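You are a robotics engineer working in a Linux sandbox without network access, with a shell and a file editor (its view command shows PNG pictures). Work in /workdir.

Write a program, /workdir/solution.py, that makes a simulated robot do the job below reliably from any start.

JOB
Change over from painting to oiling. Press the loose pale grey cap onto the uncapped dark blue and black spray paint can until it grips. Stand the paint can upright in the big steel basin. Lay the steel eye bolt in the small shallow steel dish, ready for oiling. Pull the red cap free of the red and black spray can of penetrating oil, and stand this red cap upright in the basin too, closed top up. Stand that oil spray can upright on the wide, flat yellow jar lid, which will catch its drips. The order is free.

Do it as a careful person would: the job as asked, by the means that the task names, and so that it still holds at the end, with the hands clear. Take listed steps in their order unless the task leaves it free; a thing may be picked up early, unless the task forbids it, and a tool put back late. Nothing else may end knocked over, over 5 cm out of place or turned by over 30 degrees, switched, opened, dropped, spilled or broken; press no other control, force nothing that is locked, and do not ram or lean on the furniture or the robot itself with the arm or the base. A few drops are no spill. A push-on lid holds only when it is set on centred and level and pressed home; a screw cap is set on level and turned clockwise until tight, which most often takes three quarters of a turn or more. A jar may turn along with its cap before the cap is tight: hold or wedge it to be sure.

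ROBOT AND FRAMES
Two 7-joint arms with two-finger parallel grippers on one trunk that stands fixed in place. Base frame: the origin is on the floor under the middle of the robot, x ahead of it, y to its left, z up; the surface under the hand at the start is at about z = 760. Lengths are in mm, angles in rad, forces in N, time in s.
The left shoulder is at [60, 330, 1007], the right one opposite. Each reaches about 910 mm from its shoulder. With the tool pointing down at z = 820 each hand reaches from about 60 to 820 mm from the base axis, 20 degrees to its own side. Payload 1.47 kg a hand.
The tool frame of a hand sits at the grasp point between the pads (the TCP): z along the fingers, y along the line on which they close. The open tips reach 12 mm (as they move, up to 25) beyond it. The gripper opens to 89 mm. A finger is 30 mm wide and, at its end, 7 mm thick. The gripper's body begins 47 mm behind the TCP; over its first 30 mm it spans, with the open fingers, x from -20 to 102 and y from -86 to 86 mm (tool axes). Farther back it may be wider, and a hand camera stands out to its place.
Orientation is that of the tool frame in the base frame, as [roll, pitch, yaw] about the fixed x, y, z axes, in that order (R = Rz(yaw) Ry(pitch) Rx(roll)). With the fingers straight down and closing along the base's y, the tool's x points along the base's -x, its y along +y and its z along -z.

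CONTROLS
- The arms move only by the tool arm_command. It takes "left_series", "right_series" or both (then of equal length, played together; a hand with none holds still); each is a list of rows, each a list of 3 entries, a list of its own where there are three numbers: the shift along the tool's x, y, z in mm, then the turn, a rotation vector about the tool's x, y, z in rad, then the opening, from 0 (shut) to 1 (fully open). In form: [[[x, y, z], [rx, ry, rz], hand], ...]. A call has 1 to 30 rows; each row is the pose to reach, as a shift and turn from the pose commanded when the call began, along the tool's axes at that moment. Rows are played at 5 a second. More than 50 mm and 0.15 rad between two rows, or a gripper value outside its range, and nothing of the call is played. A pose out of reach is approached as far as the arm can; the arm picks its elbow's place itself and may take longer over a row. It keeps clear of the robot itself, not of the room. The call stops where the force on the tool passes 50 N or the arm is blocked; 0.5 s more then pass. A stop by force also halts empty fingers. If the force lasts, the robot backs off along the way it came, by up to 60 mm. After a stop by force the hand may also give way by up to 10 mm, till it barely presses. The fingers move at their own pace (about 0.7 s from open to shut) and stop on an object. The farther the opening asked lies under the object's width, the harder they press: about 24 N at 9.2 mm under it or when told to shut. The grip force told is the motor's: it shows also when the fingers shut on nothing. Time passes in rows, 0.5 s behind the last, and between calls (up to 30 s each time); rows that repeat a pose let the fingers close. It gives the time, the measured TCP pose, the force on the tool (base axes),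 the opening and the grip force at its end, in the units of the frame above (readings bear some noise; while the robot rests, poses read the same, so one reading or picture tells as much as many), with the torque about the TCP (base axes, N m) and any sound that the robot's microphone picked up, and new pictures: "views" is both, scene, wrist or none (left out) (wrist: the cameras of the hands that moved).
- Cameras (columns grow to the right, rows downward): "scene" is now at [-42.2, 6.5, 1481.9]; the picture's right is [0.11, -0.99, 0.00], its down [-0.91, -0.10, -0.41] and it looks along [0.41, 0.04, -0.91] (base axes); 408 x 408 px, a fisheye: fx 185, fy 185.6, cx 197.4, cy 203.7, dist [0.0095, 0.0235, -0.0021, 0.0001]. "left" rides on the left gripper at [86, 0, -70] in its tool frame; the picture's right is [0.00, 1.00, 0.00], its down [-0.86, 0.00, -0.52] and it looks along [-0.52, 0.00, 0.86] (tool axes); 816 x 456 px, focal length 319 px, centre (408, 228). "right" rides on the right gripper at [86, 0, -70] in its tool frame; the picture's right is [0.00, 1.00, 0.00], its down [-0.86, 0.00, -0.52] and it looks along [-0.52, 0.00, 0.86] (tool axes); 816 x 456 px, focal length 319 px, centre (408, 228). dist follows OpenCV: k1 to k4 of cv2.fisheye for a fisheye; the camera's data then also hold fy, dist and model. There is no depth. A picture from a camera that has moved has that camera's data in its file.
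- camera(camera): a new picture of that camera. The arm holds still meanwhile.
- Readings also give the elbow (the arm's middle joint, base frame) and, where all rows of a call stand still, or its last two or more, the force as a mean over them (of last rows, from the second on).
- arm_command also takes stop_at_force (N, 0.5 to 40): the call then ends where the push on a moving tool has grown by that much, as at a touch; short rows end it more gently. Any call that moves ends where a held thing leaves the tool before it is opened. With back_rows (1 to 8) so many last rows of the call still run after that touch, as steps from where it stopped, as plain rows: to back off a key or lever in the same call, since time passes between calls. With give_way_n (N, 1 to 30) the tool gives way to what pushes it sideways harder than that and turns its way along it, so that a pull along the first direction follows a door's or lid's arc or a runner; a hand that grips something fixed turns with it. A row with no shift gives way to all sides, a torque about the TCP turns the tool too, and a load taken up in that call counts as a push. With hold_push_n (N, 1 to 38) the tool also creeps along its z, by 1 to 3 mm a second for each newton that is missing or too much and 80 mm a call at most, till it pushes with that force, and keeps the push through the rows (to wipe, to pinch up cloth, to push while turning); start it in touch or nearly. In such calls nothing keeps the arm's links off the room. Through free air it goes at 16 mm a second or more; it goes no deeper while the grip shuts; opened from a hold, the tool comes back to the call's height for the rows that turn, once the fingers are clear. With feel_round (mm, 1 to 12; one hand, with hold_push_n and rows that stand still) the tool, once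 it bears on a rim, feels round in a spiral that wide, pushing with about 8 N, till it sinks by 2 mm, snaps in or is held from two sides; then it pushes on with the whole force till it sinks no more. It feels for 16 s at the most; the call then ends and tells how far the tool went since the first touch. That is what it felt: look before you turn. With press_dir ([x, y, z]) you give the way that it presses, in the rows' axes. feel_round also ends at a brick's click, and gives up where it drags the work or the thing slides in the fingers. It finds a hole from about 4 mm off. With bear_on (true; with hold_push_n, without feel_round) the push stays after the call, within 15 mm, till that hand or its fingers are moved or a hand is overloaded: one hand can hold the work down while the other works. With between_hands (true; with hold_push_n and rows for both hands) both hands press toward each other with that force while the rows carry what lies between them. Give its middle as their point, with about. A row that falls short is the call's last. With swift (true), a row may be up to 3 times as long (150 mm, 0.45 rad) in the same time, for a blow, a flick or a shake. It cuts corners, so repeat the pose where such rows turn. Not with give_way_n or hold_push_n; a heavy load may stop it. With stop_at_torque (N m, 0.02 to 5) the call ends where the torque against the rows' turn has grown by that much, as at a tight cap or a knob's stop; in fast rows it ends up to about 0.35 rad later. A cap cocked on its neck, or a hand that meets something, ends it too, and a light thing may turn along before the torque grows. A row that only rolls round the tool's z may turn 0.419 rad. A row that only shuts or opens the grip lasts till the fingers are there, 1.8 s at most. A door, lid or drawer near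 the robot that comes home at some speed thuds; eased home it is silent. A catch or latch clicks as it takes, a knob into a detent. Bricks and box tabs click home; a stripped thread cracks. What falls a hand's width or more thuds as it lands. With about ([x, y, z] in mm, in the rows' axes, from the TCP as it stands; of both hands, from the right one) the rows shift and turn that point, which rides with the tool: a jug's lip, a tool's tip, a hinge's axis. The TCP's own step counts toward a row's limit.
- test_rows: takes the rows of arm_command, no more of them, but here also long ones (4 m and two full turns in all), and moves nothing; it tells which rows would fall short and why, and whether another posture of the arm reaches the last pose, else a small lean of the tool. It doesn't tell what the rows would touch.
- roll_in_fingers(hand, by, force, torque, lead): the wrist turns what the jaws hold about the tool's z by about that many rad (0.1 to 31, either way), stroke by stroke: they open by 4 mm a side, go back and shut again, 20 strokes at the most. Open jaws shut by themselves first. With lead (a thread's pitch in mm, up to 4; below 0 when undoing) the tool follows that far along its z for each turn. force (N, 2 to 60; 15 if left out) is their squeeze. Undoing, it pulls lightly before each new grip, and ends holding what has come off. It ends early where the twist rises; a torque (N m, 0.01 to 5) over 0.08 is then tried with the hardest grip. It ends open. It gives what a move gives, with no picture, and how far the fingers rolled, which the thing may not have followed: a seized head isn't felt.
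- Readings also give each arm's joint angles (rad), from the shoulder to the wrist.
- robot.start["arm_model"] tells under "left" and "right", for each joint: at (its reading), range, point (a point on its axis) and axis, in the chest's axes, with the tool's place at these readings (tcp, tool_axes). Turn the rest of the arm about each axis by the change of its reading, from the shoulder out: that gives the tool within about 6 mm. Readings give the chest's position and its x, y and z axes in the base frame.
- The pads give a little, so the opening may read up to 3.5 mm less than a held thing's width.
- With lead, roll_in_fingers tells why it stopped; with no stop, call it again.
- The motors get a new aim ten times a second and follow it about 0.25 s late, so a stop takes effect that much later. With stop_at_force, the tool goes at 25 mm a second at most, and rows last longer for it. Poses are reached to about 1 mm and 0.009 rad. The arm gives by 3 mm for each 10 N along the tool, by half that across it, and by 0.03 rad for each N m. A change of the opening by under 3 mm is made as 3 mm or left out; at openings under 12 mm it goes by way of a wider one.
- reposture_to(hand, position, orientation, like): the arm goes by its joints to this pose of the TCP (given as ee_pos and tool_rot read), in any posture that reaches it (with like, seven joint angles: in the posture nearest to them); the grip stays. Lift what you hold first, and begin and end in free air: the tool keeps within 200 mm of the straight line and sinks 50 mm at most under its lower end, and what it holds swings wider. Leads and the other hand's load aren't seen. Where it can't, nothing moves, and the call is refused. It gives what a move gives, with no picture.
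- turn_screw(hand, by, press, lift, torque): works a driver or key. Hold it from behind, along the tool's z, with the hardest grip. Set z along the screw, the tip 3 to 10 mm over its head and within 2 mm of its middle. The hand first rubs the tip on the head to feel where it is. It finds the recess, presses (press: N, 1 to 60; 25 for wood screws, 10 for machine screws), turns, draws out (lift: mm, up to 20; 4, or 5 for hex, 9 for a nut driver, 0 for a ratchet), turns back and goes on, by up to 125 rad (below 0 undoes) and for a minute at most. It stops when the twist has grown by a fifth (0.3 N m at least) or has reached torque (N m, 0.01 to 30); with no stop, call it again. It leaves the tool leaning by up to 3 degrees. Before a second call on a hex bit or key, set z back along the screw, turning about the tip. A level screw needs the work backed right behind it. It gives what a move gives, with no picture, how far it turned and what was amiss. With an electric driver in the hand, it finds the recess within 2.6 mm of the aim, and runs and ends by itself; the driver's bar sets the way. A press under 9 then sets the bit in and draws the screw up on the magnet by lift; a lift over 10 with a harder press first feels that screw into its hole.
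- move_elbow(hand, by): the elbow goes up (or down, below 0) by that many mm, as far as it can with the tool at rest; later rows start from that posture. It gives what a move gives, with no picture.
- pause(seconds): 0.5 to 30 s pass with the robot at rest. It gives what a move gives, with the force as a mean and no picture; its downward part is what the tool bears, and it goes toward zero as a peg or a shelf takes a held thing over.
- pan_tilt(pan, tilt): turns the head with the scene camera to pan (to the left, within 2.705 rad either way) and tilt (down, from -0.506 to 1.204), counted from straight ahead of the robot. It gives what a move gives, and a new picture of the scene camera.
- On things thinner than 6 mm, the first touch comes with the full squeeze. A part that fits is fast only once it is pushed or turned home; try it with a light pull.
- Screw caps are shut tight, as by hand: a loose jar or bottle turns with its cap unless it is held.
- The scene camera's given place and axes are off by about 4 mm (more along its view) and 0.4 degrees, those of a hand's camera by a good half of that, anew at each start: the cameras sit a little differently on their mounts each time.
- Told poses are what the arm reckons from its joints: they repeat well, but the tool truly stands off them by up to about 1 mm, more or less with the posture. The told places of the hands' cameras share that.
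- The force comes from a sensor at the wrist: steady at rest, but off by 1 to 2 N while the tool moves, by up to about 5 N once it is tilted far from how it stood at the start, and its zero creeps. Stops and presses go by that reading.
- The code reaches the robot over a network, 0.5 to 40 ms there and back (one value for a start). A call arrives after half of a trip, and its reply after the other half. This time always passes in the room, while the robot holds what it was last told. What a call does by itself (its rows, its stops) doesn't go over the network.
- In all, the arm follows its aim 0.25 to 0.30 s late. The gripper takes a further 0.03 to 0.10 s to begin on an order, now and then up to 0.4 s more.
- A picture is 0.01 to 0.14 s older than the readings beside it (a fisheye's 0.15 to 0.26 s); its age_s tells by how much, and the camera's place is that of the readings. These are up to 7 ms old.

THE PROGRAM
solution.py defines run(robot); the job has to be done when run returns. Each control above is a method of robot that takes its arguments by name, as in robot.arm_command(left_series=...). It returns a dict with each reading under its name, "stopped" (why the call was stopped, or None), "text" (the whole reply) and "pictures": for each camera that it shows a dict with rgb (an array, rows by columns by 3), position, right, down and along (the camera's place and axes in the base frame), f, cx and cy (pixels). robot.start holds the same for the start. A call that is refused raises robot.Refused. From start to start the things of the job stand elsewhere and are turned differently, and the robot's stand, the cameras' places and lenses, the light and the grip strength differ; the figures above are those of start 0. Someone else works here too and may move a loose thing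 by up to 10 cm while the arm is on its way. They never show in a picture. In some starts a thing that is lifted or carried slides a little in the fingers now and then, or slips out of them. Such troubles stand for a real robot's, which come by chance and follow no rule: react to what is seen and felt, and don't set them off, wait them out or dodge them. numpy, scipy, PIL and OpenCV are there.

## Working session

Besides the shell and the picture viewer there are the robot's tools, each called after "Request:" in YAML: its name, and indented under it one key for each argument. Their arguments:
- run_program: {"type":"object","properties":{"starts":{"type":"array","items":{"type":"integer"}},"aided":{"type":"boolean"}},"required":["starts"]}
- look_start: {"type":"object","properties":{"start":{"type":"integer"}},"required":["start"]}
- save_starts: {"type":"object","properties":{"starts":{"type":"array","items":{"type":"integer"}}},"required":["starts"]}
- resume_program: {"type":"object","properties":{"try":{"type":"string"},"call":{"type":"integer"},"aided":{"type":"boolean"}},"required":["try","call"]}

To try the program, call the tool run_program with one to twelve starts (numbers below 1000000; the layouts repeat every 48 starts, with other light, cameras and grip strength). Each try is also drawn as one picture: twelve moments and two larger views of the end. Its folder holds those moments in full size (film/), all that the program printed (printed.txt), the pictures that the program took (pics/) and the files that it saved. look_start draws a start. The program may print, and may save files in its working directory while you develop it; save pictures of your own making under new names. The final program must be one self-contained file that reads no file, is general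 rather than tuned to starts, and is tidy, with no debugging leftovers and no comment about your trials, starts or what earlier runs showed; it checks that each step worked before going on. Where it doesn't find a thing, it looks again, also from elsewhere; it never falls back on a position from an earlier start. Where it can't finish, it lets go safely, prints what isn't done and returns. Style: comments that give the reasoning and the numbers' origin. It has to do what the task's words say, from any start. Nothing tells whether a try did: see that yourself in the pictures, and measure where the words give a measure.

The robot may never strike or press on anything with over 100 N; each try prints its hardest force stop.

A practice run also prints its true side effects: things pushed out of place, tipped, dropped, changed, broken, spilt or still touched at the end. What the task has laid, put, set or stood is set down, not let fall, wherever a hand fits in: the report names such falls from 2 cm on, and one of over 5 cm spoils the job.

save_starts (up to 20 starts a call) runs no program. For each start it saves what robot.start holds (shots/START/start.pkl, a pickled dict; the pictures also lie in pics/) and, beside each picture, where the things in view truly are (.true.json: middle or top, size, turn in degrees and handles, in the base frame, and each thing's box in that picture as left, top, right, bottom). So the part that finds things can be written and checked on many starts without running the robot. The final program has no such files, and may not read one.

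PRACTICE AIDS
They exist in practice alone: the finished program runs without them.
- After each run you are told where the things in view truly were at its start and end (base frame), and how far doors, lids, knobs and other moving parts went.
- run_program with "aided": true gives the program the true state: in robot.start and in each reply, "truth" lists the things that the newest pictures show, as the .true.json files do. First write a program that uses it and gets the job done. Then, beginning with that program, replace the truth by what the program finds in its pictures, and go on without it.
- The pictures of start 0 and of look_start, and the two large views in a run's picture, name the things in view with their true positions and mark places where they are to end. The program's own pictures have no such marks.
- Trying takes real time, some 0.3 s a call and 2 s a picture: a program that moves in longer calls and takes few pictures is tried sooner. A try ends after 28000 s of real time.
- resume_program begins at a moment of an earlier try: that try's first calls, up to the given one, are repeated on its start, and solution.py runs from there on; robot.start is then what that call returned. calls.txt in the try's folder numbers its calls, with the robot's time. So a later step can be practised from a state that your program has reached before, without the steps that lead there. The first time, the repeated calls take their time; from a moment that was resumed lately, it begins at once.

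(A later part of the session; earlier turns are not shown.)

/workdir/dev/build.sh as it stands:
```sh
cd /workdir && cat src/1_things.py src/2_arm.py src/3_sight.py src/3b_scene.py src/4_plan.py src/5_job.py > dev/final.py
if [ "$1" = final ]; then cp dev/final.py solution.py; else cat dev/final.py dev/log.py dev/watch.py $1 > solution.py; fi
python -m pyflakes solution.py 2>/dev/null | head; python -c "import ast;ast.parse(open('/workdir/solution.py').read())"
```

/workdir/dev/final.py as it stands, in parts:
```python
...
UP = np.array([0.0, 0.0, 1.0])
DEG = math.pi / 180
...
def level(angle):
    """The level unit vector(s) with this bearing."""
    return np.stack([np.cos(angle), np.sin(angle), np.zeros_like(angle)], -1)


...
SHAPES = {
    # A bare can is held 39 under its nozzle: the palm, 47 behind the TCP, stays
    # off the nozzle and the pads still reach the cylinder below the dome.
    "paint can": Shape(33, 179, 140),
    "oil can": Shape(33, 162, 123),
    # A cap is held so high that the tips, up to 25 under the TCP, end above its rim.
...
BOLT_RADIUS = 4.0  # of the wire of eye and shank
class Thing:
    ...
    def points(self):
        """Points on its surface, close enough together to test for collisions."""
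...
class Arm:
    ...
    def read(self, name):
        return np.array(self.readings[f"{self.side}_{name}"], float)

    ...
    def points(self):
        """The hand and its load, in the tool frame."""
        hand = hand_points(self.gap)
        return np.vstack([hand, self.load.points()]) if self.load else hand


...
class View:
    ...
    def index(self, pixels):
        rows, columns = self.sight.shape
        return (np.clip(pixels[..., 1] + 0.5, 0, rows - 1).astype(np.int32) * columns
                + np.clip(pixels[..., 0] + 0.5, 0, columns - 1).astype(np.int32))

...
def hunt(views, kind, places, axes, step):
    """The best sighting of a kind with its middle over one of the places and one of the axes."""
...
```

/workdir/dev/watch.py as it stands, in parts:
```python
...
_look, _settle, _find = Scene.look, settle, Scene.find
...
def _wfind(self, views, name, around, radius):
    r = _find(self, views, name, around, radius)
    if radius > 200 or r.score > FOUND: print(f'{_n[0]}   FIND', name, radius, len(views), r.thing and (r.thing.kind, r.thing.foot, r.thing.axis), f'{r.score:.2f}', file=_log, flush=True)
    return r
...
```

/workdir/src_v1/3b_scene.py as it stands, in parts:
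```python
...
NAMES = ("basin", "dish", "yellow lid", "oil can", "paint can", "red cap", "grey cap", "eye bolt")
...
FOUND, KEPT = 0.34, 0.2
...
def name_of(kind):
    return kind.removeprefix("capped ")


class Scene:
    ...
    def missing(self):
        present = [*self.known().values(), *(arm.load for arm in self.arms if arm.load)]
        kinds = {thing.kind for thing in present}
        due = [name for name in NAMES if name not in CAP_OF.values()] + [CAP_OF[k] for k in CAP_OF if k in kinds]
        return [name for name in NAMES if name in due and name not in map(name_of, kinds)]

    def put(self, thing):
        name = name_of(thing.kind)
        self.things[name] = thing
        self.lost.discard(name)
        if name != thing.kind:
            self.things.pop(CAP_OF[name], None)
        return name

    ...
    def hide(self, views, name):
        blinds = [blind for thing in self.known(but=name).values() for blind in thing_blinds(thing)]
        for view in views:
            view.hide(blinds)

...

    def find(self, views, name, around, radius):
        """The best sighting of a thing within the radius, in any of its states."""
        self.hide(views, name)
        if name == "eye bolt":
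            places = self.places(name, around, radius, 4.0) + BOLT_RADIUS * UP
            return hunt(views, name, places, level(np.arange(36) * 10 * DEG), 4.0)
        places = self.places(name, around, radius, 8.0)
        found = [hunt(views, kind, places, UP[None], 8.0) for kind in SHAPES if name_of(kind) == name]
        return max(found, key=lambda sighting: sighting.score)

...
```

```bash
cd /workdir; cat src/5_job.py
```

```text
# ---------------------------------------------------------------------------
# The job
# ---------------------------------------------------------------------------

SEAT = 147.5  # height of the grey cap's rim on the paint can
BASIN_SPREAD = 39.0  # cap and can stand this far off the middle: 12 apart, 5 inside the flat of the floor
MOST_SLIDE = 26.0  # a load that touches higher than this rests on something else
LEAST_WEIGHT = 1.4  # N; the cans weigh 2.8 and 3.9, a cap next to nothing
TOUCH = 4.0  # N; the force reads up to 2 N off while the hand moves
# For a hand on its own side: x, y, height over the bench and lean.  From the first
# the two cameras see all that is in reach; the others look behind things.
VIEWPOINTS = (500, 220, 380, 35), (380, 60, 330, 20), (650, 80, 330, 30), (470, 450, 330, 25)
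TRIES = 6  # of one part of the job before it is given up
ROUNDS = 50  # the job takes 6 or 7 when nothing goes wrong


class Changed(Trouble):
    """Something is not where the plan had it; this is no failure, the plan is made anew."""


class OutOfReach(Trouble):
    """No grasp or place was found."""


Part = namedtuple("Part", "words done ready action waits", defaults=(False,))


class Job:
    def __init__(self, robot):
        readings = dict(robot.start)
        self.left, self.right = self.arms = [Arm(robot, side, readings) for side in ("left", "right")]
        self.scene = Scene(self.arms)
        self.things = self.scene.things
        self.cap_grips = False
        self.fallen = set()  # wherever these landed, they are yet to be set down by hand

    # -- moving about and looking ------------------------------------------

    def others(self, *names):
        return [thing for name, thing in self.things.items() if name not in names]

    def travel(self, arm, pose):
        """Takes an empty hand up over everything, across, and down to the pose."""
        self.park(self.right if arm is self.left else self.left)
        arm.move(raised(arm, arm.pose), raised(arm, pose), pose)

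    def park(self, arm):
        if not arm.parked:
            arm.opening = FULL_OPENING
            high = raised(arm, arm.pose)
            arm.move(high, raised(arm, np.r_[high[:2], arm.home[2:5], high[5]]))
            arm.reposture(arm.home)
            arm.parked = True

    def look(self, arm, need=None):
        """Takes a picture; the plan is void if a thing has moved or the needed one is not seen."""
        before = dict(self.things)
        self.scene.look(arm)
        if need and need not in self.scene.seen:
            self.scene.lost.add(need)
            raise Trouble(f"the {need} is not where it was")
        for name, new in self.things.items():
            if new.kind != before[name].kind or np.linalg.norm(new.middle - before[name].middle) > 20:
                raise Changed(f"the {name} has moved")

    def survey(self, views=()):
        """Looks over the bench with each hand, and from more places as long as something is missing."""
        views = list(views)
        for index, (x, y, height, lean) in enumerate(VIEWPOINTS):
            if index and not self.scene.missing():
                break
            for arm in self.arms:
                self.travel(arm, np.array([x, arm.sign * y, BENCH + height, 0, lean * DEG, 0]))
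                views.append(self.scene.look(arm))
            self.scene.search(views)

    # -- taking, carrying and setting down ---------------------------------

    def inland(self, points):
        """How far inside the area that the job's things span; there the bench is sure to be bare."""
        sides = ConvexHull(self.scene.ground).equations
        return -(points[..., :2] @ sides[:, :2].T + sides[:, 2]).max(-1)

    def free_spots(self, name):
        """Bare places for a thing, the best first."""
        grid = box(np.arange(250, 800, 30), np.arange(-300, 400, 30), [BENCH])
        outside = np.all([apart(grid, thing.middle) > thing.shape.radius for thing in self.others(name)], 0)
        grid = grid[outside & (self.inland(grid) > 45)]
        space = clearance(grid[:, None], self.others(name)) - SHAPES[name].radius
        costs = apart(grid, [540, 30]) / 100 + ROOM_COST * np.maximum(0, 50 - space)
        return [Spot(grid[i], costs[i]) for i in np.argsort(costs) if space[i] > GOOD_ROOM]

    def approach(self, name, pick):
        """Brings the open hand round the thing, correcting the grasp by looks from ever closer."""
        def aim():
            return unwound(arm, pick.grasp(self.things[name]))

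        arm = pick.arm
        if arm is None:
            raise OutOfReach(f"no hand can do that with the {name}")
        arm.opening = FULL_OPENING
        off = backed(aim(), STAND_OFF)
        high = raised(arm, off)
        self.travel(arm, high)
        if high[2] - off[2] > 50:  # see that nothing has come into the way before going down
            self.look(arm)
        for distance in STAND_OFF, CLOSE_BY:
            arm.move(backed(aim(), distance))
            self.look(arm, need=name)
        thing, grasp = self.things[name], aim()
        if grasp_rooms(arm, grasp[None], grasp_opening(thing), self.others(name))[0] < LEAST_ROOM / 2:
            raise Trouble(f"there is no room for the hand at the {name}")
        arm.opening = grasp_opening(thing)
        arm.move(backed(grasp, CLOSE_BY - 8), within=1.2)
        if name == "eye bolt":  # the bench itself gives the height
            arm.feel(shifted(grasp, 8 * UP), TOUCH, 5.0) or arm.feel(shifted(grasp, -5 * UP), TOUCH / 2)
            arrived = arm.pose[2] < grasp[2] + 2.5
            arm.move(shifted(arm.pose, 1.0 * UP))
        else:
            arrived = not arm.feel(grasp, TOUCH, 5.0)
        if not arrived:
            arm.move(backed(grasp, STAND_OFF))
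            raise Trouble(f"the fingers met something on their way round the {name}")
        if name != "eye bolt":  # shutting on a can that was moved meanwhile could knock it over
            try:
                self.look(arm, need=name)
            except Trouble:
                arm.move(backed(grasp, STAND_OFF))
                raise

    def grip(self, name, pick):
        """Gets hold of a thing.  Returns the arm."""
        self.approach(name, pick)
        arm, thing = pick.arm, self.things[name]
        arm.tare = arm.read("contact_force")[2]
        arm.set_opening(held_width(thing) - FULL_SQUEEZE)
        if not arm.opening + 3 < arm.gap < held_width(thing) + 3:
            self.release(arm, grasp_opening(thing))
            self.scene.lost.add(name)
            raise Trouble(f"the fingers missed the {name}")
        arm.load = self.things.pop(name).into_tool(arm.measured())
        arm.load.foot[1] -= arm.load.at(arm.load.shape.grip)[1]  # the fingers have centred it
        return arm

    def take(self, name, goal):
        """Picks the thing up with a grasp that also suits the goal.  Returns the arm."""
        arm = self.grip(name, best_pick(self.arms, self.things[name], goal(), self.others(name)))
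        self.fallen.discard(name)
        self.carry(arm, shifted(arm.pose, CARRY_HEIGHT * UP))
        return arm

    def carry(self, arm, *waypoints):
        """Moves with a load.  A can is weighed every three rows, lest it be dragged till it tips."""
        name = name_of(arm.load.kind)
        if name not in CAP_OF:
            return arm.move(*waypoints)
        poses = between([arm.pose, *waypoints], CARRY_STEP)
        for first in range(0, len(poses), 3):
            arm.move(*poses[first:first + 3])
            if arm.weight < LEAST_WEIGHT:
                break
        else:
            return
        # Either it has slid down on to something, or only its cap is left in the fingers.
        can, high = arm.load.out_of_tool(arm.pose), arm.pose
        foot = np.r_[can.foot[:2], BENCH]
        if can.kind == name or arm.feel(shifted(high, -10 * UP), TOUCH):
            self.scene.put(Thing(can.kind, foot))
            self.release(arm, FULL_OPENING)
            raise Dropped(can.kind, arm)
        arm.move(high)
        self.leave_can(name, arm, foot)
        self.cap_grips &= name != "paint can"
        raise Trouble(f"the {CAP_OF[name]} came off by itself")

    def leave_can(self, name, arm, foot):
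        """Notes that the hand holds only the cap, and that its can stands bare."""
        can, cap = arm.load, CAP_OF[name]
        self.scene.put(Thing(name, foot))
        arm.load = Thing(cap, can.at(can.shape.length - SHAPES[cap].length), can.axis)

    def bring(self, arm, goal, target=None, short=0.0):
        """Carries the load to just over its goal, looking on the way.  Returns the final pose.

        With short, the hand stops that far before the goal, where its load does not hide it.
        """
        for _ in range(12):
            end, cost = best_placement(arm, arm.load, goal(), self.others(), arm.pose)
            if not np.isfinite(cost):
                raise OutOfReach(f"there is no place for the {arm.load.kind}")
            stop = shifted(end, -short * level(end[5]))
            stop[2] += max(0, lift_needed(placed(arm.points(), end), self.others(), TIGHT_ROOM) + CARRY_HEIGHT)
            if apart(arm.pose, stop) < 15 and abs(arm.pose[3:] - stop[3:]).max() < 0.15 \
                    and (target is None or target in self.scene.seen):
                return end
            path = carry_path(arm, stop, self.others(), self.inland)
            leg = np.cumsum(apart(path[1:], path[:-1])) < 200  # look again after this much way
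            self.carry(arm, *path[np.r_[True, leg]])
            self.scene.look(arm)
            if target in self.scene.lost:
                raise Trouble(f"the {target} is not where it was")
        raise Trouble(f"the place for the {arm.load.kind} could not be made out")

    def lower(self, arm, end):
        """Goes over the end pose and down; tells whether the load came to bear at about that height."""
        arm.move(np.r_[end[:2], arm.pose[2], end[3:]], within=1.0)
        arm.feel(shifted(end, 10 * UP), TOUCH, 5.0)
        return arm.feel(shifted(end, -12 * UP), TOUCH / 2) and arm.pose[2] - end[2] < MOST_SLIDE

    def release(self, arm, opening):
        arm.load = None
        arm.set_opening(opening)
        arm.move(backed(arm.pose, STAND_OFF))

    def let_go(self, arm, end):
        """Leaves the load where the end pose has it, and sees that it stays there."""
        thing = arm.load.out_of_tool(end).settled()
        name = self.scene.put(thing)
        self.release(arm, release_opening(thing))
        self.look(arm, need=name)

    def set_down(self, arm, goal, target=None):
        """Carries the load to its goal and lets go once it is seen and felt to stand there."""
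        for _ in range(3):
            end = self.bring(arm, goal, target)
            over = np.r_[end[:2], arm.pose[2], end[3:]]
            before = self.things.get(target)
            bears = self.lower(arm, end)
            self.scene.look(arm)
            stayed = not target or (target not in self.scene.lost and apart(self.things[target].foot, before.foot) < 10)
            if bears and stayed:
                return self.let_go(arm, end)
            arm.move(over)
        raise Trouble(f"the {arm.load.kind} did not come to rest as it should")

    def transfer(self, name, goal, target=None):
        self.set_down(self.take(name, goal), goal, target)

    def bring_nearer(self, name):
        """Moves a thing to the middle of the bench, where both hands can get at it."""
        spots = [spot for spot in self.free_spots(name) if apart(spot.base, self.things[name].foot) > 50]
        self.transfer(name, lambda: spots[:8])

    def set_upright(self, name):
        """Rolls a toppled thing a quarter turn toward upright, or else lays it where that can be done."""
        thing, others = self.things[name], self.others(name)
        pick = best_tipping(self.arms, thing, others, self.inland)
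        if pick.arm is None:
            for spot in self.free_spots(name)[:15]:
                for way in HEADINGS[::3] if thing.lying else [None]:
                    moved = Thing(thing.kind, thing.foot, thing.axis if way is None else level(way))
                    moved.foot += spot.base - moved.base
                    goal = [spot._replace(bearing=way)]
                    if best_tipping(self.arms, moved, others, self.inland).arm \
                            and best_pick(self.arms, thing, goal, others).arm:
                        return self.transfer(name, lambda: goal)
        arm = self.grip(name, pick)
        path = tipping_path(arm.load.out_of_tool(arm.measured()), arm.pose, 30)
        arm.move(*path)
        end = shifted(path[-1], -8 * UP)
        if not self.lower(arm, end):
            raise Trouble(f"the {name} did not come to rest as it should")
        self.let_go(arm, end)

    # -- the parts of the job ----------------------------------------------

    def basin_spots(self, name):
        basin = self.things["basin"]
        floor = basin.at(basin.shape.floor)
        # Each takes the side away from the other, which leaves that one room and the shorter way in.
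        rival = self.things.get("paint can" if name == "red cap" else "red cap", basin)
        # The hand has most room when it faces straight in or out, so the sides match its headings.
        away = HEADINGS[np.argmax(level(HEADINGS) @ (floor - rival.foot))]
        return [Spot(floor + BASIN_SPREAD * level(away + turn), 1 - math.cos(turn))
                for turn in np.arange(12) * 30 * DEG]

    def uncap_oil_can(self):
        can = self.things["oil can"]
        plan = plan_uncapping(self.left, self.right, can, self.others("oil can"))
        if plan is None:
            return self.make_room_for_uncapping()
        left, right = self.arms
        heading = plan.hold[5]
        off = backed(plan.hold, STAND_OFF + 25)
        high = np.r_[off[:2], left.home[2], off[3:]]
        self.park(right)
        self.park(left)
        left.reposture(high, wrist_up=True)
        try:
            self.look(left)
            for distance in STAND_OFF + 25, CLOSE_BY + 5:
                left.move(backed(hold_pose(self.things["oil can"], heading), distance))
                self.look(left, need="oil can")
            hold = hold_pose(self.things["oil can"], heading)
            left.move(backed(hold, CLOSE_BY - 5), hold)
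            left.set_opening(held_width(can) - FULL_SQUEEZE)
            if left.gap < left.opening + 3:
                raise Trouble("the fingers missed the oil can")
            self.pull_cap(plan.pull)
        finally:
            if abs(left.pose[2] - off[2]) < 40:
                left.set_opening(FULL_OPENING)
            left.move(np.r_[off[:2], max(off[2], left.pose[2]), off[3:]], high)
            left.reposture(left.home)
            left.parked = True
        self.set_down(right, lambda: self.basin_spots("red cap"), "basin")

    def pull_cap(self, pull):
        left, right = self.arms
        off = backed(pull, STAND_OFF)
        right.move(raised(right, off), off)
        try:
            self.look(right)
            can = self.things["oil can"]
            pull[:3] = can.at(can.shape.grip)
            # The holding fingers have centred the can between them.
            across = rotation(left.pose)[:, 1]
            pull[:3] += across * (across @ (left.measured()[:3] - pull[:3]))
            right.move(backed(pull, CLOSE_BY - 8), within=1.2)
            if right.feel(pull, TOUCH, 5.0):
                raise Trouble("the fingers met something on their way round the red cap")
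            right.tare = right.read("contact_force")[2]
            right.set_opening(held_width(can) - FULL_SQUEEZE)
            # The two arms together give about 2 mm for each newton, so the way must be long.
            stopped = right.play(between([pull, shifted(pull, 0.8 * PULL * UP)], 2.0))
            right.heard.clear()  # this pop is not the grey cap's
            if stopped or abs(right.weight) > 5:
                right.move(pull)
                raise Trouble("the red cap did not come free")
            if right.gap < right.opening + 3:
                self.scene.lost.add("oil can")
                raise Trouble("the fingers lost the red cap")
        except Trouble:
            right.set_opening(FULL_OPENING)
            right.move(off)
            raise
        right.load = self.things["oil can"].into_tool(pull)
        self.leave_can("oil can", right, [*pull[:2], can.foot[2]])
        right.move(shifted(pull, (PULL + 15) * UP))

    def make_room_for_uncapping(self):
        for spot in self.free_spots("oil can"):
            moved = Thing("capped oil can", spot.base)
            if plan_uncapping(self.left, self.right, moved, self.others("oil can")) \
                    and apart(spot.base, self.things["oil can"].foot) > 20:
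                return self.transfer("oil can", lambda: [spot])
        raise OutOfReach("there is no room to hold the oil can from the side")

    def cap_paint_can(self):
        def seat():
            return [Spot(self.things["paint can"].at(SEAT))]

        try:
            arm = self.take("grey cap", seat)
        except OutOfReach:
            return self.bring_nearer("paint can")
        end = self.bring(arm, seat, "paint can", short=70)
        can = self.things["paint can"]
        over = np.r_[end[:2], arm.pose[2], end[3:]]
        arm.move(over)
        self.scene.look(arm)  # a last check, for the cap's rim must not come down on the nozzle
        if "paint can" in self.scene.lost or apart(self.things["paint can"].foot, can.foot) > 8:
            raise Changed("the paint can has moved")
        if not self.lower(arm, end):
            arm.move(over)
            raise Trouble("the cap did not go over the paint can's dome")
        # The cap snaps on at about 12 N; pushed much harder, it would slide in the fingers.
        # Stretched out, the arm gives by 1 mm for each newton, so the way must be long.
        arm.heard.clear()
        arm.feel(shifted(arm.pose, -33 * UP), 17, 1.5)
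        self.cap_grips = "snap" in arm.heard
        self.scene.put(Thing("capped paint can", can.foot))
        self.release(arm, FULL_OPENING)
        self.look(arm, need="paint can")

    def press_cap_home(self):
        """Presses with the fingertips on a cap that sits on its can but was not heard to snap."""
        can = self.things["paint can"]
        pick = best_pick(self.arms, can, [Spot(can.base)], self.others("paint can"))
        self.approach("paint can", pick)
        arm, can, press = pick.arm, self.things["paint can"], pick.arm.pose
        arm.move(backed(press, STAND_OFF))
        arm.set_opening(25)
        points = placed(hand_points(25), press)
        tips = points[points[:, 2] < points[:, 2].min() + 1].mean(0)
        press = shifted(press, can.at(can.shape.length) - tips)
        arm.move(shifted(press, 15 * UP), within=1.0)
        pressed = arm.feel(shifted(press, -45 * UP), 24, 3.0)
        arm.move(shifted(press, 50 * UP))
        if not pressed:
            raise Trouble("the fingertips missed the grey cap")
        self.cap_grips = True  # lifting the can by its cap puts this to the test

    def stand_in_basin(self, name):
        if self.in_basin("paint can"):  # beside the tall can no hand can reach the floor
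            return self.bring_nearer("paint can")
        try:
            self.transfer(name, lambda: self.basin_spots(name), "basin")
        except OutOfReach:
            if any(arm.load for arm in self.arms):
                raise
            if self.within("red cap", "basin", BASIN_SPREAD - 8) and name == "paint can":
                return self.stand_in_basin("red cap")  # it stands too near the middle
            self.bring_nearer(name)

    def stand_on_lid(self):
        lid = lambda: [Spot(self.things["yellow lid"].at(SHAPES["yellow lid"].floor))]
        self.transfer("oil can", lid, "yellow lid")

    def lay_in_dish(self):
        floor = lambda: [Spot(self.things["dish"].at(SHAPES["dish"].floor))]
        self.transfer("eye bolt", floor, "dish")

    # -- what is done ------------------------------------------------------

    def within(self, name, vessel, distance):
        known = self.scene.known()
        return (name in known and vessel in known and name not in self.fallen and not known[name].toppled
                and apart(known[name].middle, known[vessel].foot) < distance)

    def in_basin(self, name):
        return self.within(name, "basin", 56)

    def parts(self):
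        """The parts of the job, in the order in which they are best done."""
        known = self.scene.known()
        kinds = {thing.kind for thing in known.values() if not thing.toppled}
        capped = "capped paint can" in kinds and self.cap_grips

        def have(*wanted):
            return kinds.issuperset(wanted)

        return [
            *(Part(f"stand the {name} up again", False, True, lambda name=name: self.set_upright(name))
              for name, thing in known.items() if thing.toppled),
            Part("pull the red cap off the oil can", have("oil can"),
                 have("capped oil can", "basin"), self.uncap_oil_can),
            Part("stand the red cap in the basin", self.in_basin("red cap"),
                 have("red cap", "basin"), lambda: self.stand_in_basin("red cap")),
            Part("stand the oil can on the yellow lid", have("oil can") and self.within("oil can", "yellow lid", 18),
                 have("oil can", "yellow lid"), self.stand_on_lid),
            Part("set the grey cap on the paint can", have("capped paint can"),
                 have("grey cap", "paint can"), self.cap_paint_can),
            Part("press the grey cap home", capped, have("capped paint can"), self.press_cap_home),
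            Part("stand the paint can in the basin", self.in_basin("paint can"),
                 capped and have("basin"), lambda: self.stand_in_basin("paint can"),
                 waits=not self.in_basin("red cap")),
            Part("lay the eye bolt in the dish", self.within("eye bolt", "dish", 45),
                 have("eye bolt", "dish"), self.lay_in_dish),
        ]

    # -- the whole ---------------------------------------------------------

    def empty_hands(self):
        """Sets down whatever is held: on a free spot, or if that fails where the hand is."""
        for arm in self.arms:
            if arm.load:
                spots = self.free_spots(name_of(arm.load.kind))[:10]
                self.attempt(lambda: self.set_down(arm, lambda: spots))
            if arm.load:
                arm.feel(shifted(arm.pose, (lift_needed(placed(arm.points(), arm.pose), [], 0) - 5) * UP), TOUCH)
                self.release(arm, release_opening(arm.load))

    def attempt(self, action):
        """Returns the trouble that the action met, if any."""
        try:
            return action() and None
        except Trouble as trouble:
            print(f"  {trouble}")
            if isinstance(trouble, Dropped):
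                self.fallen.add(name_of(trouble.kind))
                self.cap_grips &= trouble.kind != "capped paint can"  # the jolt may have loosened it
                trouble.arm.set_opening(FULL_OPENING)
                trouble.arm.call("pause", seconds=2)  # time for it to come to rest
            return trouble

    def begin(self):
        views = [self.scene.look(arm) for arm in self.arms]
        for arm in self.arms:
            self.park(arm)
        self.survey(views)

    def work(self):
        """Does the job.  Returns the parts that are not done."""
        tries, put_off = Counter(), Counter()
        self.attempt(self.begin)
        surveyed = True
        for _ in range(ROUNDS):
            todo = [part for part in self.parts() if part.ready and not part.done and tries[part.words] < TRIES]
            if not surveyed and (not todo or self.scene.missing() and tries["search"] < TRIES):
                surveyed = not self.attempt(self.survey)
                tries["search"] += bool(self.scene.missing())
                continue
            if not todo:
                break
            part = min(todo, key=lambda part: (part.waits, put_off[part.words]))
            print(f"Next: {part.words}")
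            trouble, surveyed = self.attempt(part.action), False
            tries[part.words] += not isinstance(trouble, (Changed, Dropped))
            put_off[part.words] += isinstance(trouble, OutOfReach)  # another part may clear the way
            self.attempt(self.empty_hands)
            for arm in self.arms:
                self.cap_grips &= "pop" not in arm.heard
                arm.heard.clear()
        for arm in self.arms:
            self.attempt(lambda: self.park(arm))
        return [part.words for part in self.parts() if not part.done]


def run(robot):
    undone = Job(robot).work()
    print("Not done: " + "; ".join(undone) if undone else "The job is done.")
```

```bash
cd /workdir; cat dev/scen.py dev/log.py dev/watch.py dev/v2.py dev/lg.sh
```

```text
def _tour(j):
    for x, y, h, lean in VIEWPOINTS[:3]:
        for arm in j.arms:
            j.travel(arm, np.array([x, arm.sign * y, BENCH + h, 0, lean * DEG, 0])); keep = dict(j.things); j.scene.look(arm); j.things.update(keep); j.scene.lost.clear()
def _topple(j, name):
    global tipping_grasps
    keep = tipping_grasps
    def reverse(thing):
        ways = [bearing(thing.axis)] if thing.lying else HEADINGS[::2]
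        point = thing.at(thing.shape.length - thing.shape.grip) if thing.lying else grip_point(thing)
        return np.array([[*point, 0, sense * lean * DEG, way + (sense < 0) * np.pi] for lean in (45, 55, 35) for sense in (1, -1) for way in ways])
    tipping_grasps = reverse
    try: print('TOPPLE', name, j.attempt(lambda: j.set_upright(name)), j.things.get(name) and (j.things[name].foot, j.things[name].axis))
    finally: tipping_grasps = keep
    j.scene.lost.clear()
def _until(j, name, test):
    for _ in range(3):
        if not test(j.things[name]): _topple(j, name)
def run(robot):
    j = Job(robot); j.begin()
    _until(j, 'red cap', lambda t: t.lying); _until(j, 'grey cap', lambda t: t.lying); _tour(j)
    _until(j, 'red cap', lambda t: t.axis[2] < -0.5); _until(j, 'grey cap', lambda t: t.axis[2] < -0.5); _until(j, 'paint can', lambda t: t.lying); _tour(j)
import re as _re, sys as _sys
np.set_printoptions(precision=1, suppress=True, linewidth=200)
_log = open('log.txt', 'w'); _call = Arm.call; _n = [0]
def _logged(self, control, **a):
    r = _call(self, control, **a); _n[0] += 1
    f = _sys._getframe(1); chain = []
    while f and len(chain) < 5: chain.append(f.f_code.co_name); f = f.f_back
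    rows = a.get(self.side + '_series', [])
    heard = _re.findall(r'heard: [a-z, ]*', r.get('text', ''))
    m = self.measured()
    print(_n[0], f"t{self.readings['time_s']}", self.side[0], control[:6], len(rows), '<'.join(c for c in chain if c not in ('play',)), m[:3], (m[3:] / DEG).round(), 'F', self.read('contact_force'), 'gap', self.gap, self.read('grip_force'),
          self.load.kind if self.load else '-', heard or '', (r['stopped'] or '')[:90], file=_log, flush=True)
    return r
Arm.call = _logged




import pickle as _pickle, time as _time
_TN = {'spray can': 'paint can', 'penetrating oil can': 'oil can', 'eye bolt': 'eye bolt', 'steel basin': 'basin', 'steel parts dish': 'dish', 'yellow jar lid': 'yellow lid'}
def _true(truth):
    out = {}
    for t in truth or []:
        n = _TN.get(t['name'])
        if t['name'] == 'lid': n = 'grey cap' if abs(min(t['size']) - 51) < 2.5 else 'red cap'
        if n: out[n] = t
    return out
_look, _settle, _find = Scene.look, settle, Scene.find
_k = [0]; _notes = []
def _centre(t):
    n = name_of(t.kind)
    return t.at(26.5 if n == 'eye bolt' else SHAPES[n].length / 2)
def _wlook(self, arm):
    t0 = _time.process_time(); _k[0] += 1; _notes.clear()
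    before = {n: (t.kind, t.foot.copy(), t.axis.copy()) for n, t in self.things.items()}; lost0 = set(self.lost)
    loads0 = {a.side: a.load and (a.load.kind, a.load.foot.copy(), a.load.axis.copy()) for a in self.arms}
    view = _look(self, arm); R = arm.readings; T = _true(R.get('truth'))
    P = dict(R['pictures'][arm.side]); P.pop('rgb')
    _pickle.dump({'cam': P, 'side': arm.side, 'truth': T, 'mount': self.mount[arm.side], 'before': before, 'lost0': lost0, 'loads0': loads0,
                  'poses': {a.side: a.measured() for a in self.arms}, 'gaps': {a.side: a.gap for a in self.arms},
                  'joints': {a.side: a.read('joint angles') for a in self.arms},
                  'loads': {a.side: a.load and (a.load.kind, a.load.foot, a.load.axis) for a in self.arms},
                  'things': {n: (t.kind, t.foot, t.axis) for n, t in self.things.items()}}, open(f'v{_k[0]:03d}.pkl', 'wb'))
    cv2.imwrite(f'v{_k[0]:03d}.png', R['pictures'][arm.side]['rgb'][..., ::-1])
    errs = [f"{n}:{np.linalg.norm(_centre(t) - T[n]['centre']):.0f}" for n, t in self.things.items() if n in T and n in self.seen]
    if arm.load and name_of(arm.load.kind) in T:
        l = arm.load.out_of_tool(arm.measured()); errs.append(f"LOAD {(_centre(l) - T[name_of(l.kind)]['centre']) @ rotation(arm.measured())} tilt {np.degrees(np.arccos(min(1, l.axis[2]))):.1f}")
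    print(f'{_n[0]} V{_k[0]:03d} cpu{_time.process_time() - t0:.1f}', ' '.join(_notes), '| ERR', ' '.join(errs), '| LOST' if self.lost else '', *self.lost, file=_log, flush=True)
    return view
def _wfollow(self, view, name, _f=Scene.follow):
    self.hide([view], name); s = _settle(view, self.things[name]); r = _f(self, view, name)
    if s.cover > 0.2: _notes.append(f'{name[:5]}={s.score:.2f}/{s.cover:.1f}')
    return r
def _wfind(self, views, name, around, radius):
    r = _find(self, views, name, around, radius)
    if radius > 200 or r.score > FOUND: print(f'{_n[0]}   FIND', name, radius, len(views), r.thing and (r.thing.kind, r.thing.foot, r.thing.axis), f'{r.score:.2f}', file=_log, flush=True)
    return r
Scene.look, Scene.follow, Scene.find = _wlook, _wfollow, _wfind
_print = print
def print(*a, **k):
    _print(*a, **k)
    if 'file' not in k: _print(_n[0], '##', *a, file=_log, flush=True)
import sys, glob, pickle, time, types, numpy as np, cv2
np.set_printoptions(precision=2, suppress=True, linewidth=170)
S = types.ModuleType('S'); exec(compile(''.join(open('/workdir/src/' + n).read() for n in ('1_things.py', '2_arm.py', '3_sight.py', '3b_scene.py', '4_plan.py', '5_job.py')), 'S', 'exec'), S.__dict__)
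def frame(f):
    d = pickle.load(open(f, 'rb')); P = dict(d['cam']); P['rgb'] = cv2.imread(f[:-4] + '.png')[..., ::-1].copy()
    side = d['side']; d['pic'] = P; d['pose'] = d['poses'][side]; d['gap'] = d['gaps'][side]
    d['T'] = {n: S.Thing(*t) for n, t in d['things'].items()}
    l = d['loads'][side]; d['load'] = l and S.Thing(*l).out_of_tool(d['pose'])
    v = S.View(P, S.hand_blinds(d['pose'], d['gap'])); v.place = v.place + d['mount'] @ v.axes; v.hide([]); d['view'] = v
    return d
def true_thing(d, kind):
    n = S.name_of(kind); t = d['truth'][n]; c = np.array(t['centre'], float)
    if n == 'eye bolt': ax = S.level(t['yaw'] * S.DEG); return S.Thing(n, c - 26.5 * ax, ax)
    return S.Thing(kind, c - S.UP * S.SHAPES[n].length / 2)
def draw(view, im, th, col=(0, 255, 0), n=60):
    parts = [('eye', th.foot, S.UP), ('shank', th.foot, th.axis)] if th.kind == 'eye bolt' else [(th.kind, th.foot, th.axis)]
    for k, foot, ax in parts:
        L = S.LOOKS[k]; a, b = S.square_to(ax)
        for r, h, sl in L.rings:
            t = np.linspace(0, 6.283, n)[:, None]; p, z = view.project(foot + h * ax + r * (np.cos(t) * a + np.sin(t) * b) - view.place)
            for q in p[z > 5]: cv2.circle(im, tuple(int(v) for v in q.round()), 0, col, 1)
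        if k == 'shank':
            p, z = view.project(foot + np.array([[18], [69]]) * ax - view.place); cv2.line(im, tuple(map(int, p[0])), tuple(map(int, p[1])), col)
def show(f):
    d = frame(f); im = d['pic']['rgb'][..., ::-1].copy()
    for t in d['T'].values(): draw(d['view'], im, t)
    if d['load']: draw(d['view'], im, d['load'], (255, 0, 255))
    cv2.putText(im, f[-20:], (3, 14), 0, 0.5, (0, 255, 255)); return im
if __name__ == '__main__':
    ims = [show(f'{sys.argv[1]}/v{int(k):03d}.pkl') for k in sys.argv[2:]]; ims += [ims[0] * 0] * (len(ims) % 2 if len(ims) > 1 else 0)
    cv2.imwrite('/workdir/dev/m1.png', np.vstack([np.hstack(ims[i:i + 2]) for i in range(0, len(ims), 2)]))
#!/bin/bash
# lg.sh rundir from to
awk -v a=$2 -v b=$3 '$1>=a && $1<=b' $1/log.txt | sed -E 's/<work<run//; s/<<module>//; s/ +/ /g; s/\[ /[/g; s/arm_co //; s/stopped in row/STOP/; s/\((left|right) hand\)//; s/the force on the tool changed.*/force/; s/; the commanded.*//' | cut -c1-${4:-190}
```

```bash
cd /workdir; sh dev/build.sh
```

```text
(no output)
```

Request:
run_program:
  starts: [16]
  aided: true

```text
start 16: the program ran to its end; ended at 322 s after 230 calls; force stops 0; side effects: none; picture: runs/022_start16/film.png
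truly, at the start (base frame, mm): spray can middle [733.0, -88.0, 849.0], turned -95.0 degrees; steel basin middle [570.0, -280.0, 797.0], turned -90.0 degrees; eye bolt middle [457.0, 160.0, 764.0], turned 135.0 degrees; steel parts dish middle [484.0, 319.0, 781.0], turned -12.0 degrees; penetrating oil can middle [686.0, 31.0, 841.0], turned -68.0 degrees; lid middle [686.0, 31.0, 913.0], turned -68.0 degrees; yellow jar lid middle [680.0, 300.0, 768.0], turned -90.0 degrees; lid middle [500.0, -50.0, 786.0], turned -90.0 degrees
truly, at the end (base frame, mm): spray can middle [530.0, -269.0, 853.0], turned -88.0 degrees; steel basin middle [570.0, -280.0, 797.0], turned -90.0 degrees; eye bolt middle [486.0, 319.0, 778.0], turned 180.0 degrees; steel parts dish middle [484.0, 319.0, 781.0], turned -12.0 degrees; penetrating oil can middle [682.0, 299.0, 857.0], turned -38.0 degrees; lid middle [607.0, -268.0, 787.0], turned -132.0 degrees; yellow jar lid middle [680.0, 300.0, 768.0], turned -90.0 degrees; lid middle [530.0, -269.0, 937.0], turned -87.0 degrees
truly, parts that move: top middle drawer unit drawer slides from 0 (shut) to 455 (open) mm: 0 at the start, 0 to 0 on the way, 0 at the end; green motor shaft turns from 0 (shut) to 360 (open) degrees: -0 at the start, -0 to -0 on the way, -0 at the end; second middle drawer unit drawer slides from 0 (shut) to 455 (open) mm: 0 at the start, 0 to 0 on the way, 0 at the end; blue pliers handle turns from 0 (shut) to 32 (open) degrees: 0 at the start, 0 to 0 on the way, 0 at the end; red pliers handle turns from 0 (shut) to 32 (open) degrees: -0 at the start, -0 to -0 on the way, -0 at the end; third middle drawer unit drawer slides from 0 (shut) to 455 (open) mm: 0 at the start, 0 to 0 on the way, 0 at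 the end
Next: pull the red cap off the oil can
Next: stand the oil can on the yellow lid
  the oil can slipped from the fingers
Next: stand the oil can on the yellow lid
  the oil can slipped from the fingers
Next: stand the oil can on the yellow lid
Next: set the grey cap on the paint can
Next: stand the paint can in the basin
  the capped paint can slipped from the fingers
Next: press the grey cap home
Next: stand the paint can in the basin
Next: lay the eye bolt in the dish
The job is done.
```

```bash
cd /workdir; grep -n "##" runs/022_start16/log.txt | cut -c1-100; dev/lg.sh runs/022_start16 55 100 170
```

```text
24:12 ## Next: pull the red cap off the oil can
64:43 ## Next: stand the oil can on the yellow lid
81:56 ##   the oil can slipped from the fingers
93:64 ## Next: stand the oil can on the yellow lid
111:78 ##   the oil can slipped from the fingers
123:86 ## Next: stand the oil can on the yellow lid
160:115 ## Next: set the grey cap on the paint can
195:142 ## Next: stand the paint can in the basin
212:155 ##   the capped paint can slipped from the fingers
215:157 ## Next: press the grey cap home
232:170 ## Next: stand the paint can in the basin
269:199 ## Next: lay the eye bolt in the dish
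309:230 ## The job is done.
55 t96.7 l 1 set_opening<grip<take<transfer [685.5 33.2 883.7] [-0. 20. -30.] F [-0.7 -1.5 1. ] gap 66.0 27.8 - 
56 t98.5 l 2 move<carry<take<transfer [686.8 33.9 915.4] [-0. 20. -30.] F [-0.1 -0.4 -0.2] gap 54.1 0.0 oil can STOP 2 : the held thing left the tool
56 ## the oil can slipped from the fingers
57 t99.7 l 1 set_opening<attempt [686.8 33.9 915.4] [-0. 20. -30.] F [-0.1 -0.2 -0.2] gap 88.7 0.1 - 
58 t102.2 l pause 0 attempt<_run_code [686.8 33.9 915.4] [-0. 20. -30.] F [-0.1 -0.3 -0.2] gap 88.7 0.1 - 
59 t105.7 l 11 move<travel<survey<attempt [500.6 219.6 1138.6] [0. 35. -0.] F [-0.1 -0.1 0. ] gap 88.7 0.2 - 
60 t105.7 l camera 0 look<_wlook<survey<attempt<work [500.6 219.6 1138.6] [0. 35. -0.] F [-0.1 -0.1 0. ] gap 88.7 0.2 - 
60 V016 cpu0.2 basin=0.75/0.6 dish=0.46/1.0 yello=0.71/1.0 paint=0.43/1.0 red c=0.62/0.8 grey =0.79/0.9 eye b=0.60/1.0 | ERR basin:2 dish:2 yellow lid:1 paint can:3 grey 
61 t106.7 l 1 move<park<travel<survey [499.5 219.8 1138.9] [-0. 30. 0.] F [0. -0.2 0.1] gap 88.7 0.0 - 
62 t108.5 l repost 0 reposture<park<travel<survey<attempt [420.2 520. 1140. ] [-0. 30. 0.] F [-0.1 -0.6 0. ] gap 88.7 0.0 - 
63 t111.5 r 8 move<travel<survey<attempt [499.5 -220.1 1140.4] [0. 35. 0.] F [0.1 0.1 0.1] gap 88.7 0.1 - 
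64 t111.5 r camera 0 look<_wlook<survey<attempt<work [499.5 -220.1 1140.4] [0. 35. 0.] F [0.1 0.1 0.1] gap 88.7 0.1 - 
64 V017 cpu0.3 basin=0.78/1.0 dish=0.49/0.7 yello=0.72/1.0 paint=0.55/1.0 red c=0.67/1.0 grey =0.78/0.9 eye b=0.65/1.0 | ERR basin:3 dish:3 yellow lid:2 paint can:2 grey 
64 FIND oil can 750 2 ('oil can', array([691. , 32.5, 760. ]), array([0., 0., 1.])) 0.51
64 ## Next: stand the oil can on the yellow lid
65 t114.6 r 1 move<park<travel<approach [499.5 -219.7 1140.3] [0. 30. -0.] F [-0.2 0. -0.5] gap 88.7 0.1 - 
66 t116.9 r repost 0 reposture<park<travel<approach<grip [421.2 -520.4 1140.1] [-0. 30. 0.] F [0.3 -0.1 -0.2] gap 88.7 0.1 - 
67 t121.0 l 14 move<travel<approach<grip [662.5 49.5 1002.7] [0. 20. -30.] F [-0.2 -0.2 0. ] gap 88.7 0.0 - 
68 t122.6 l 1 move<approach<grip<take [662.6 48.6 972.4] [0. 20. -30.] F [-0.1 -0.1 -0.1] gap 88.7 0.1 - 
69 t122.6 l camera 0 look<_wlook<look<approach<grip [662.6 48.6 972.4] [0. 20. -30.] F [-0.1 -0.1 -0.1] gap 88.7 0.1 - 
69 V018 cpu0.2 basin=0.75/0.4 yello=0.72/0.5 oil c=0.51/1.0 paint=0.62/0.6 red c=0.59/0.5 grey =0.62/0.3 eye b=0.58/0.9 | ERR basin:3 yellow lid:2 paint can:1 grey cap:2 
70 t123.7 l 1 move<approach<grip<take [670.4 43.4 939.8] [0. 20. -30.] F [0.1 -0.1 0. ] gap 88.7 0.1 - 
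71 t123.7 l camera 0 look<_wlook<look<approach<grip [670.4 43.4 939.8] [0. 20. -30.] F [0.1 -0.1 0. ] gap 88.7 0.1 - 
71 V019 cpu0.3 basin=0.60/0.2 yello=0.71/0.5 oil c=0.49/1.0 paint=0.57/0.5 grey =0.64/0.3 eye b=0.06/0.5 | ERR yellow lid:2 paint can:1 oil can:3 
72 t124.7 l 1 move<approach<grip<take [674. 42.9 932.1] [0. 20. -30.] F [0. -0.2 -0.4] gap 88.7 0.1 - 
73 t127.5 l 11 feel<approach<grip<take [688.9 34.1 883.5] [0. 20. -30.] F [-0.1 -0.2 -0.1] gap 88.7 0.0 - 
74 t127.5 l camera 0 look<_wlook<look<approach<grip [688.9 34.1 883.5] [0. 20. -30.] F [-0.1 -0.2 -0.1] gap 88.7 0.0 - 
74 V020 cpu0.2 yello=0.67/0.4 oil c=0.39/1.0 paint=0.52/0.4 | ERR yellow lid:2 paint can:1 oil can:2 
75 t128.8 l 1 set_opening<grip<take<transfer [688.7 33.9 883.7] [0. 20. -30.] F [-0.6 -1. 0.4] gap 66.0 27.6 - 
76 t129.8 l 2 move<carry<take<transfer [689.8 35.1 911.1] [0. 20. -30.] F [-0.2 0.1 -2.7] gap 66.0 28.0 oil can 
77 t131.0 l 3 move<carry<bring<set_down [687.1 60.8 916.4] [-0. 21. -27.] F [-2.5 -2.9 5.1] gap 57.1 4.5 oil can 
78 t131.8 l 1 move<carry<bring<set_down [687.2 60.5 917.4] [-1. 20. -27.] F [-0.6 -0.5 0.3] gap 54.1 0.1 oil can STOP 1 : the held thing left the tool
78 ## the oil can slipped from the fingers
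79 t132.9 l 1 set_opening<attempt [687.3 61.3 917.2] [-1. 20. -27.] F [-0.2 0. -0.1] gap 88.7 0.1 - 
80 t135.4 l pause 0 attempt<_run_code [687.3 61.3 917.2] [-1. 20. -27.] F [-0.2 -0.1 0. ] gap 88.7 0.1 - 
81 t139.0 l 11 move<travel<survey<attempt [500.2 220.2 1139.6] [0. 35. -0.] F [-0.3 0. 0. ] gap 88.7 0.0 - 
82 t139.0 l camera 0 look<_wlook<survey<attempt<work [500.2 220.2 1139.6] [0. 35. -0.] F [-0.3 0. 0. ] gap 88.7 0.0 - 
82 V021 cpu0.2 basin=0.75/0.6 dish=0.44/1.0 yello=0.72/1.0 paint=0.50/1.0 red c=0.61/0.8 grey =0.77/0.9 eye b=0.62/1.0 | ERR basin:3 dish:2 yellow lid:1 paint can:2 grey 
83 t140.7 l 1 move<park<travel<survey [499.7 219.8 1140.2] [-0. 30. 0.] F [0.1 0.1 -0.1] gap 88.7 0.1 - 
84 t142.6 l repost 0 reposture<park<travel<survey<attempt [419.9 520.1 1140.7] [-0. 30. 0.] F [0.1 -0.1 -0.1] gap 88.7 0.0 - 
85 t145.5 r 8 move<travel<survey<attempt [500. -221. 1140.2] [-0. 35. 0.] F [0.3 -0.4 -0.3] gap 88.7 0.0 - 
86 t145.5 r camera 0 look<_wlook<survey<attempt<work [500. -221. 1140.2] [-0. 35. 0.] F [0.3 -0.4 -0.3] gap 88.7 0.0 - 
86 V022 cpu0.3 basin=0.78/1.0 dish=0.52/0.6 yello=0.73/1.0 paint=0.54/1.0 red c=0.66/1.0 grey =0.77/0.9 eye b=0.69/1.0 | ERR basin:2 dish:2 yellow lid:2 paint can:2 grey 
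86 FIND oil can 750 2 ('oil can', array([687., 56., 760.]), array([0., 0., 1.])) 0.50
86 ## Next: stand the oil can on the yellow lid
87 t149.4 r 1 move<park<travel<approach [499.8 -220.6 1140.4] [0. 30. -0.] F [0.4 0.2 -0.1] gap 88.7 0.2 - 
88 t151.7 r repost 0 reposture<park<travel<approach<grip [420.2 -519.8 1140. ] [0. 30. -0.] F [-0.2 -0.1 0. ] gap 88.7 0.0 - 
89 t155.8 l 14 move<travel<approach<grip [659. 72.9 1002.7] [0. 20. -30.] F [-0.1 0.1 -0.2] gap 88.7 0.0 - 
90 t157.4 l 1 move<approach<grip<take [659.7 72.8 972.1] [0. 20. -30.] F [0.1 0.1 0.1] gap 88.7 0.1 - 
91 t157.4 l camera 0 look<_wlook<look<approach<grip [659.7 72.8 972.1] [0. 20. -30.] F [0.1 0.1 0.1] gap 88.7 0.1 - 
91 V023 cpu0.2 basin=0.63/0.3 yello=0.73/0.5 oil c=0.52/1.0 paint=0.57/0.4 red c=0.65/0.3 grey =0.63/0.5 eye b=0.60/1.0 | ERR yellow lid:2 paint can:2 grey cap:2 eye bolt
92 t158.5 l 1 move<approach<grip<take [667.3 67.2 939.1] [0. 20. -30.] F [0.7 0.1 -0.4] gap 88.7 0.0 - 
93 t158.5 l camera 0 look<_wlook<look<approach<grip [667.3 67.2 939.1] [0. 20. -30.] F [0.7 0.1 -0.4] gap 88.7 0.0 - 
93 V024 cpu0.2 yello=0.71/0.5 oil c=0.51/1.0 paint=0.51/0.4 grey =0.64/0.5 eye b=0.54/0.6 | ERR yellow lid:2 paint can:2 grey cap:2 eye bolt:2 oil can:3 
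94 t159.4 l 1 move<approach<grip<take [670.3 67.6 931.9] [0. 20. -30.] F [-0.1 0. 0. ] gap 88.7 0.1 - 
95 t162.2 l 11 feel<approach<grip<take [685.9 57.8 883.4] [0. 20. -30.] F [-0.3 0. 0. ] gap 88.7 0.0 - 
96 t162.2 l camera 0 look<_wlook<look<approach<grip [685.9 57.8 883.4] [0. 20. -30.] F [-0.3 0. 0. ] gap 88.7 0.0 - 
96 V025 cpu0.2 yello=0.67/0.4 oil c=0.40/1.0 paint=0.56/0.3 grey =0.60/0.4 | ERR yellow lid:2 grey cap:2 oil can:3 
97 t163.5 l 1 set_opening<grip<take<transfer [685.7 57.4 883.6] [0. 20. -30.] F [-0.5 -1. 0.3] gap 65.6 28.3 - 
98 t164.6 l 2 move<carry<take<transfer [685.3 57.7 910.9] [0. 20. -30.] F [-0.2 -0.3 -3. ] gap 65.6 28.5 oil can 
99 t165.9 l 3 move<carry<bring<set_down [685.4 85.3 911.9] [0. 20. -27.] F [0. -0.1 -2.9] gap 65.6 27.7 oil can 
100 t167.1 l 3 move<carry<bring<set_down [683. 125.8 911.2] [-0. 20. -22.] F [-0.3 -0.1 -3.3] gap 65.6 28.0 oil can 
```

```bash
cd /workdir; python - <<'E'
import re
p='src/3b_scene.py'; s=open(p).read()
old=s[s.index("    def find(self, views, name, around, radius):"):]
new='''    def find(self, views, name, around, radius, toppled=False):
        """The best sighting of a thing within the radius, in any of its states."""
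        self.hide(views, name)
        if name == "eye bolt":
            places = self.places(name, around, radius, 4.0) + BOLT_RADIUS * UP
            return hunt(views, name, places, level(np.arange(36) * 10 * DEG), 4.0)
        found = []
        for kind in (kind for kind in SHAPES if name_of(kind) == name):
            found.append(hunt(views, kind, self.places(name, around, radius, 8.0), UP[None], 8.0))
            if toppled and not SHAPES[kind].floor:
                places = self.places(name, around, radius, 12.0) + SHAPES[kind].radius * UP
                found.append(hunt(views, kind, places, level(np.arange(24) * 15 * DEG), 12.0))
        return max(found, key=lambda sighting: sighting.score)

    def search(self, views, toppled):
        """Seeks what is missing all over the area within the hands' reach."""
        for name in NAMES:
            if name in self.missing():
                best = self.find(views, name, [300, 100], 750, toppled)
                if best.score > FOUND:
                    self.put(best.thing)
                    self.ground += list(best.thing.points()[:, :2])


'''
s=s.replace(old,new); open(p,'w').write(s)
p='src/5_job.py'; s=open(p).read()
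s=s.replace("self.scene.search(views)","self.scene.search(views, toppled=True)"); open(p,'w').write(s)
p='dev/watch.py'; s=open(p).read()
s=s.replace("def _wfind(self, views, name, around, radius):\n    r = _find(self, views, name, around, radius)","def _wfind(self, views, name, around, radius, *a):\n    t0 = _time.process_time(); r = _find(self, views, name, around, radius, *a)").replace("f'{r.score:.2f}', file","f'{r.score:.2f} cpu{_time.process_time() - t0:.1f}', file"); open(p,'w').write(s)
E
sh dev/build.sh dev/scen.py
```

```text
(no output)
```

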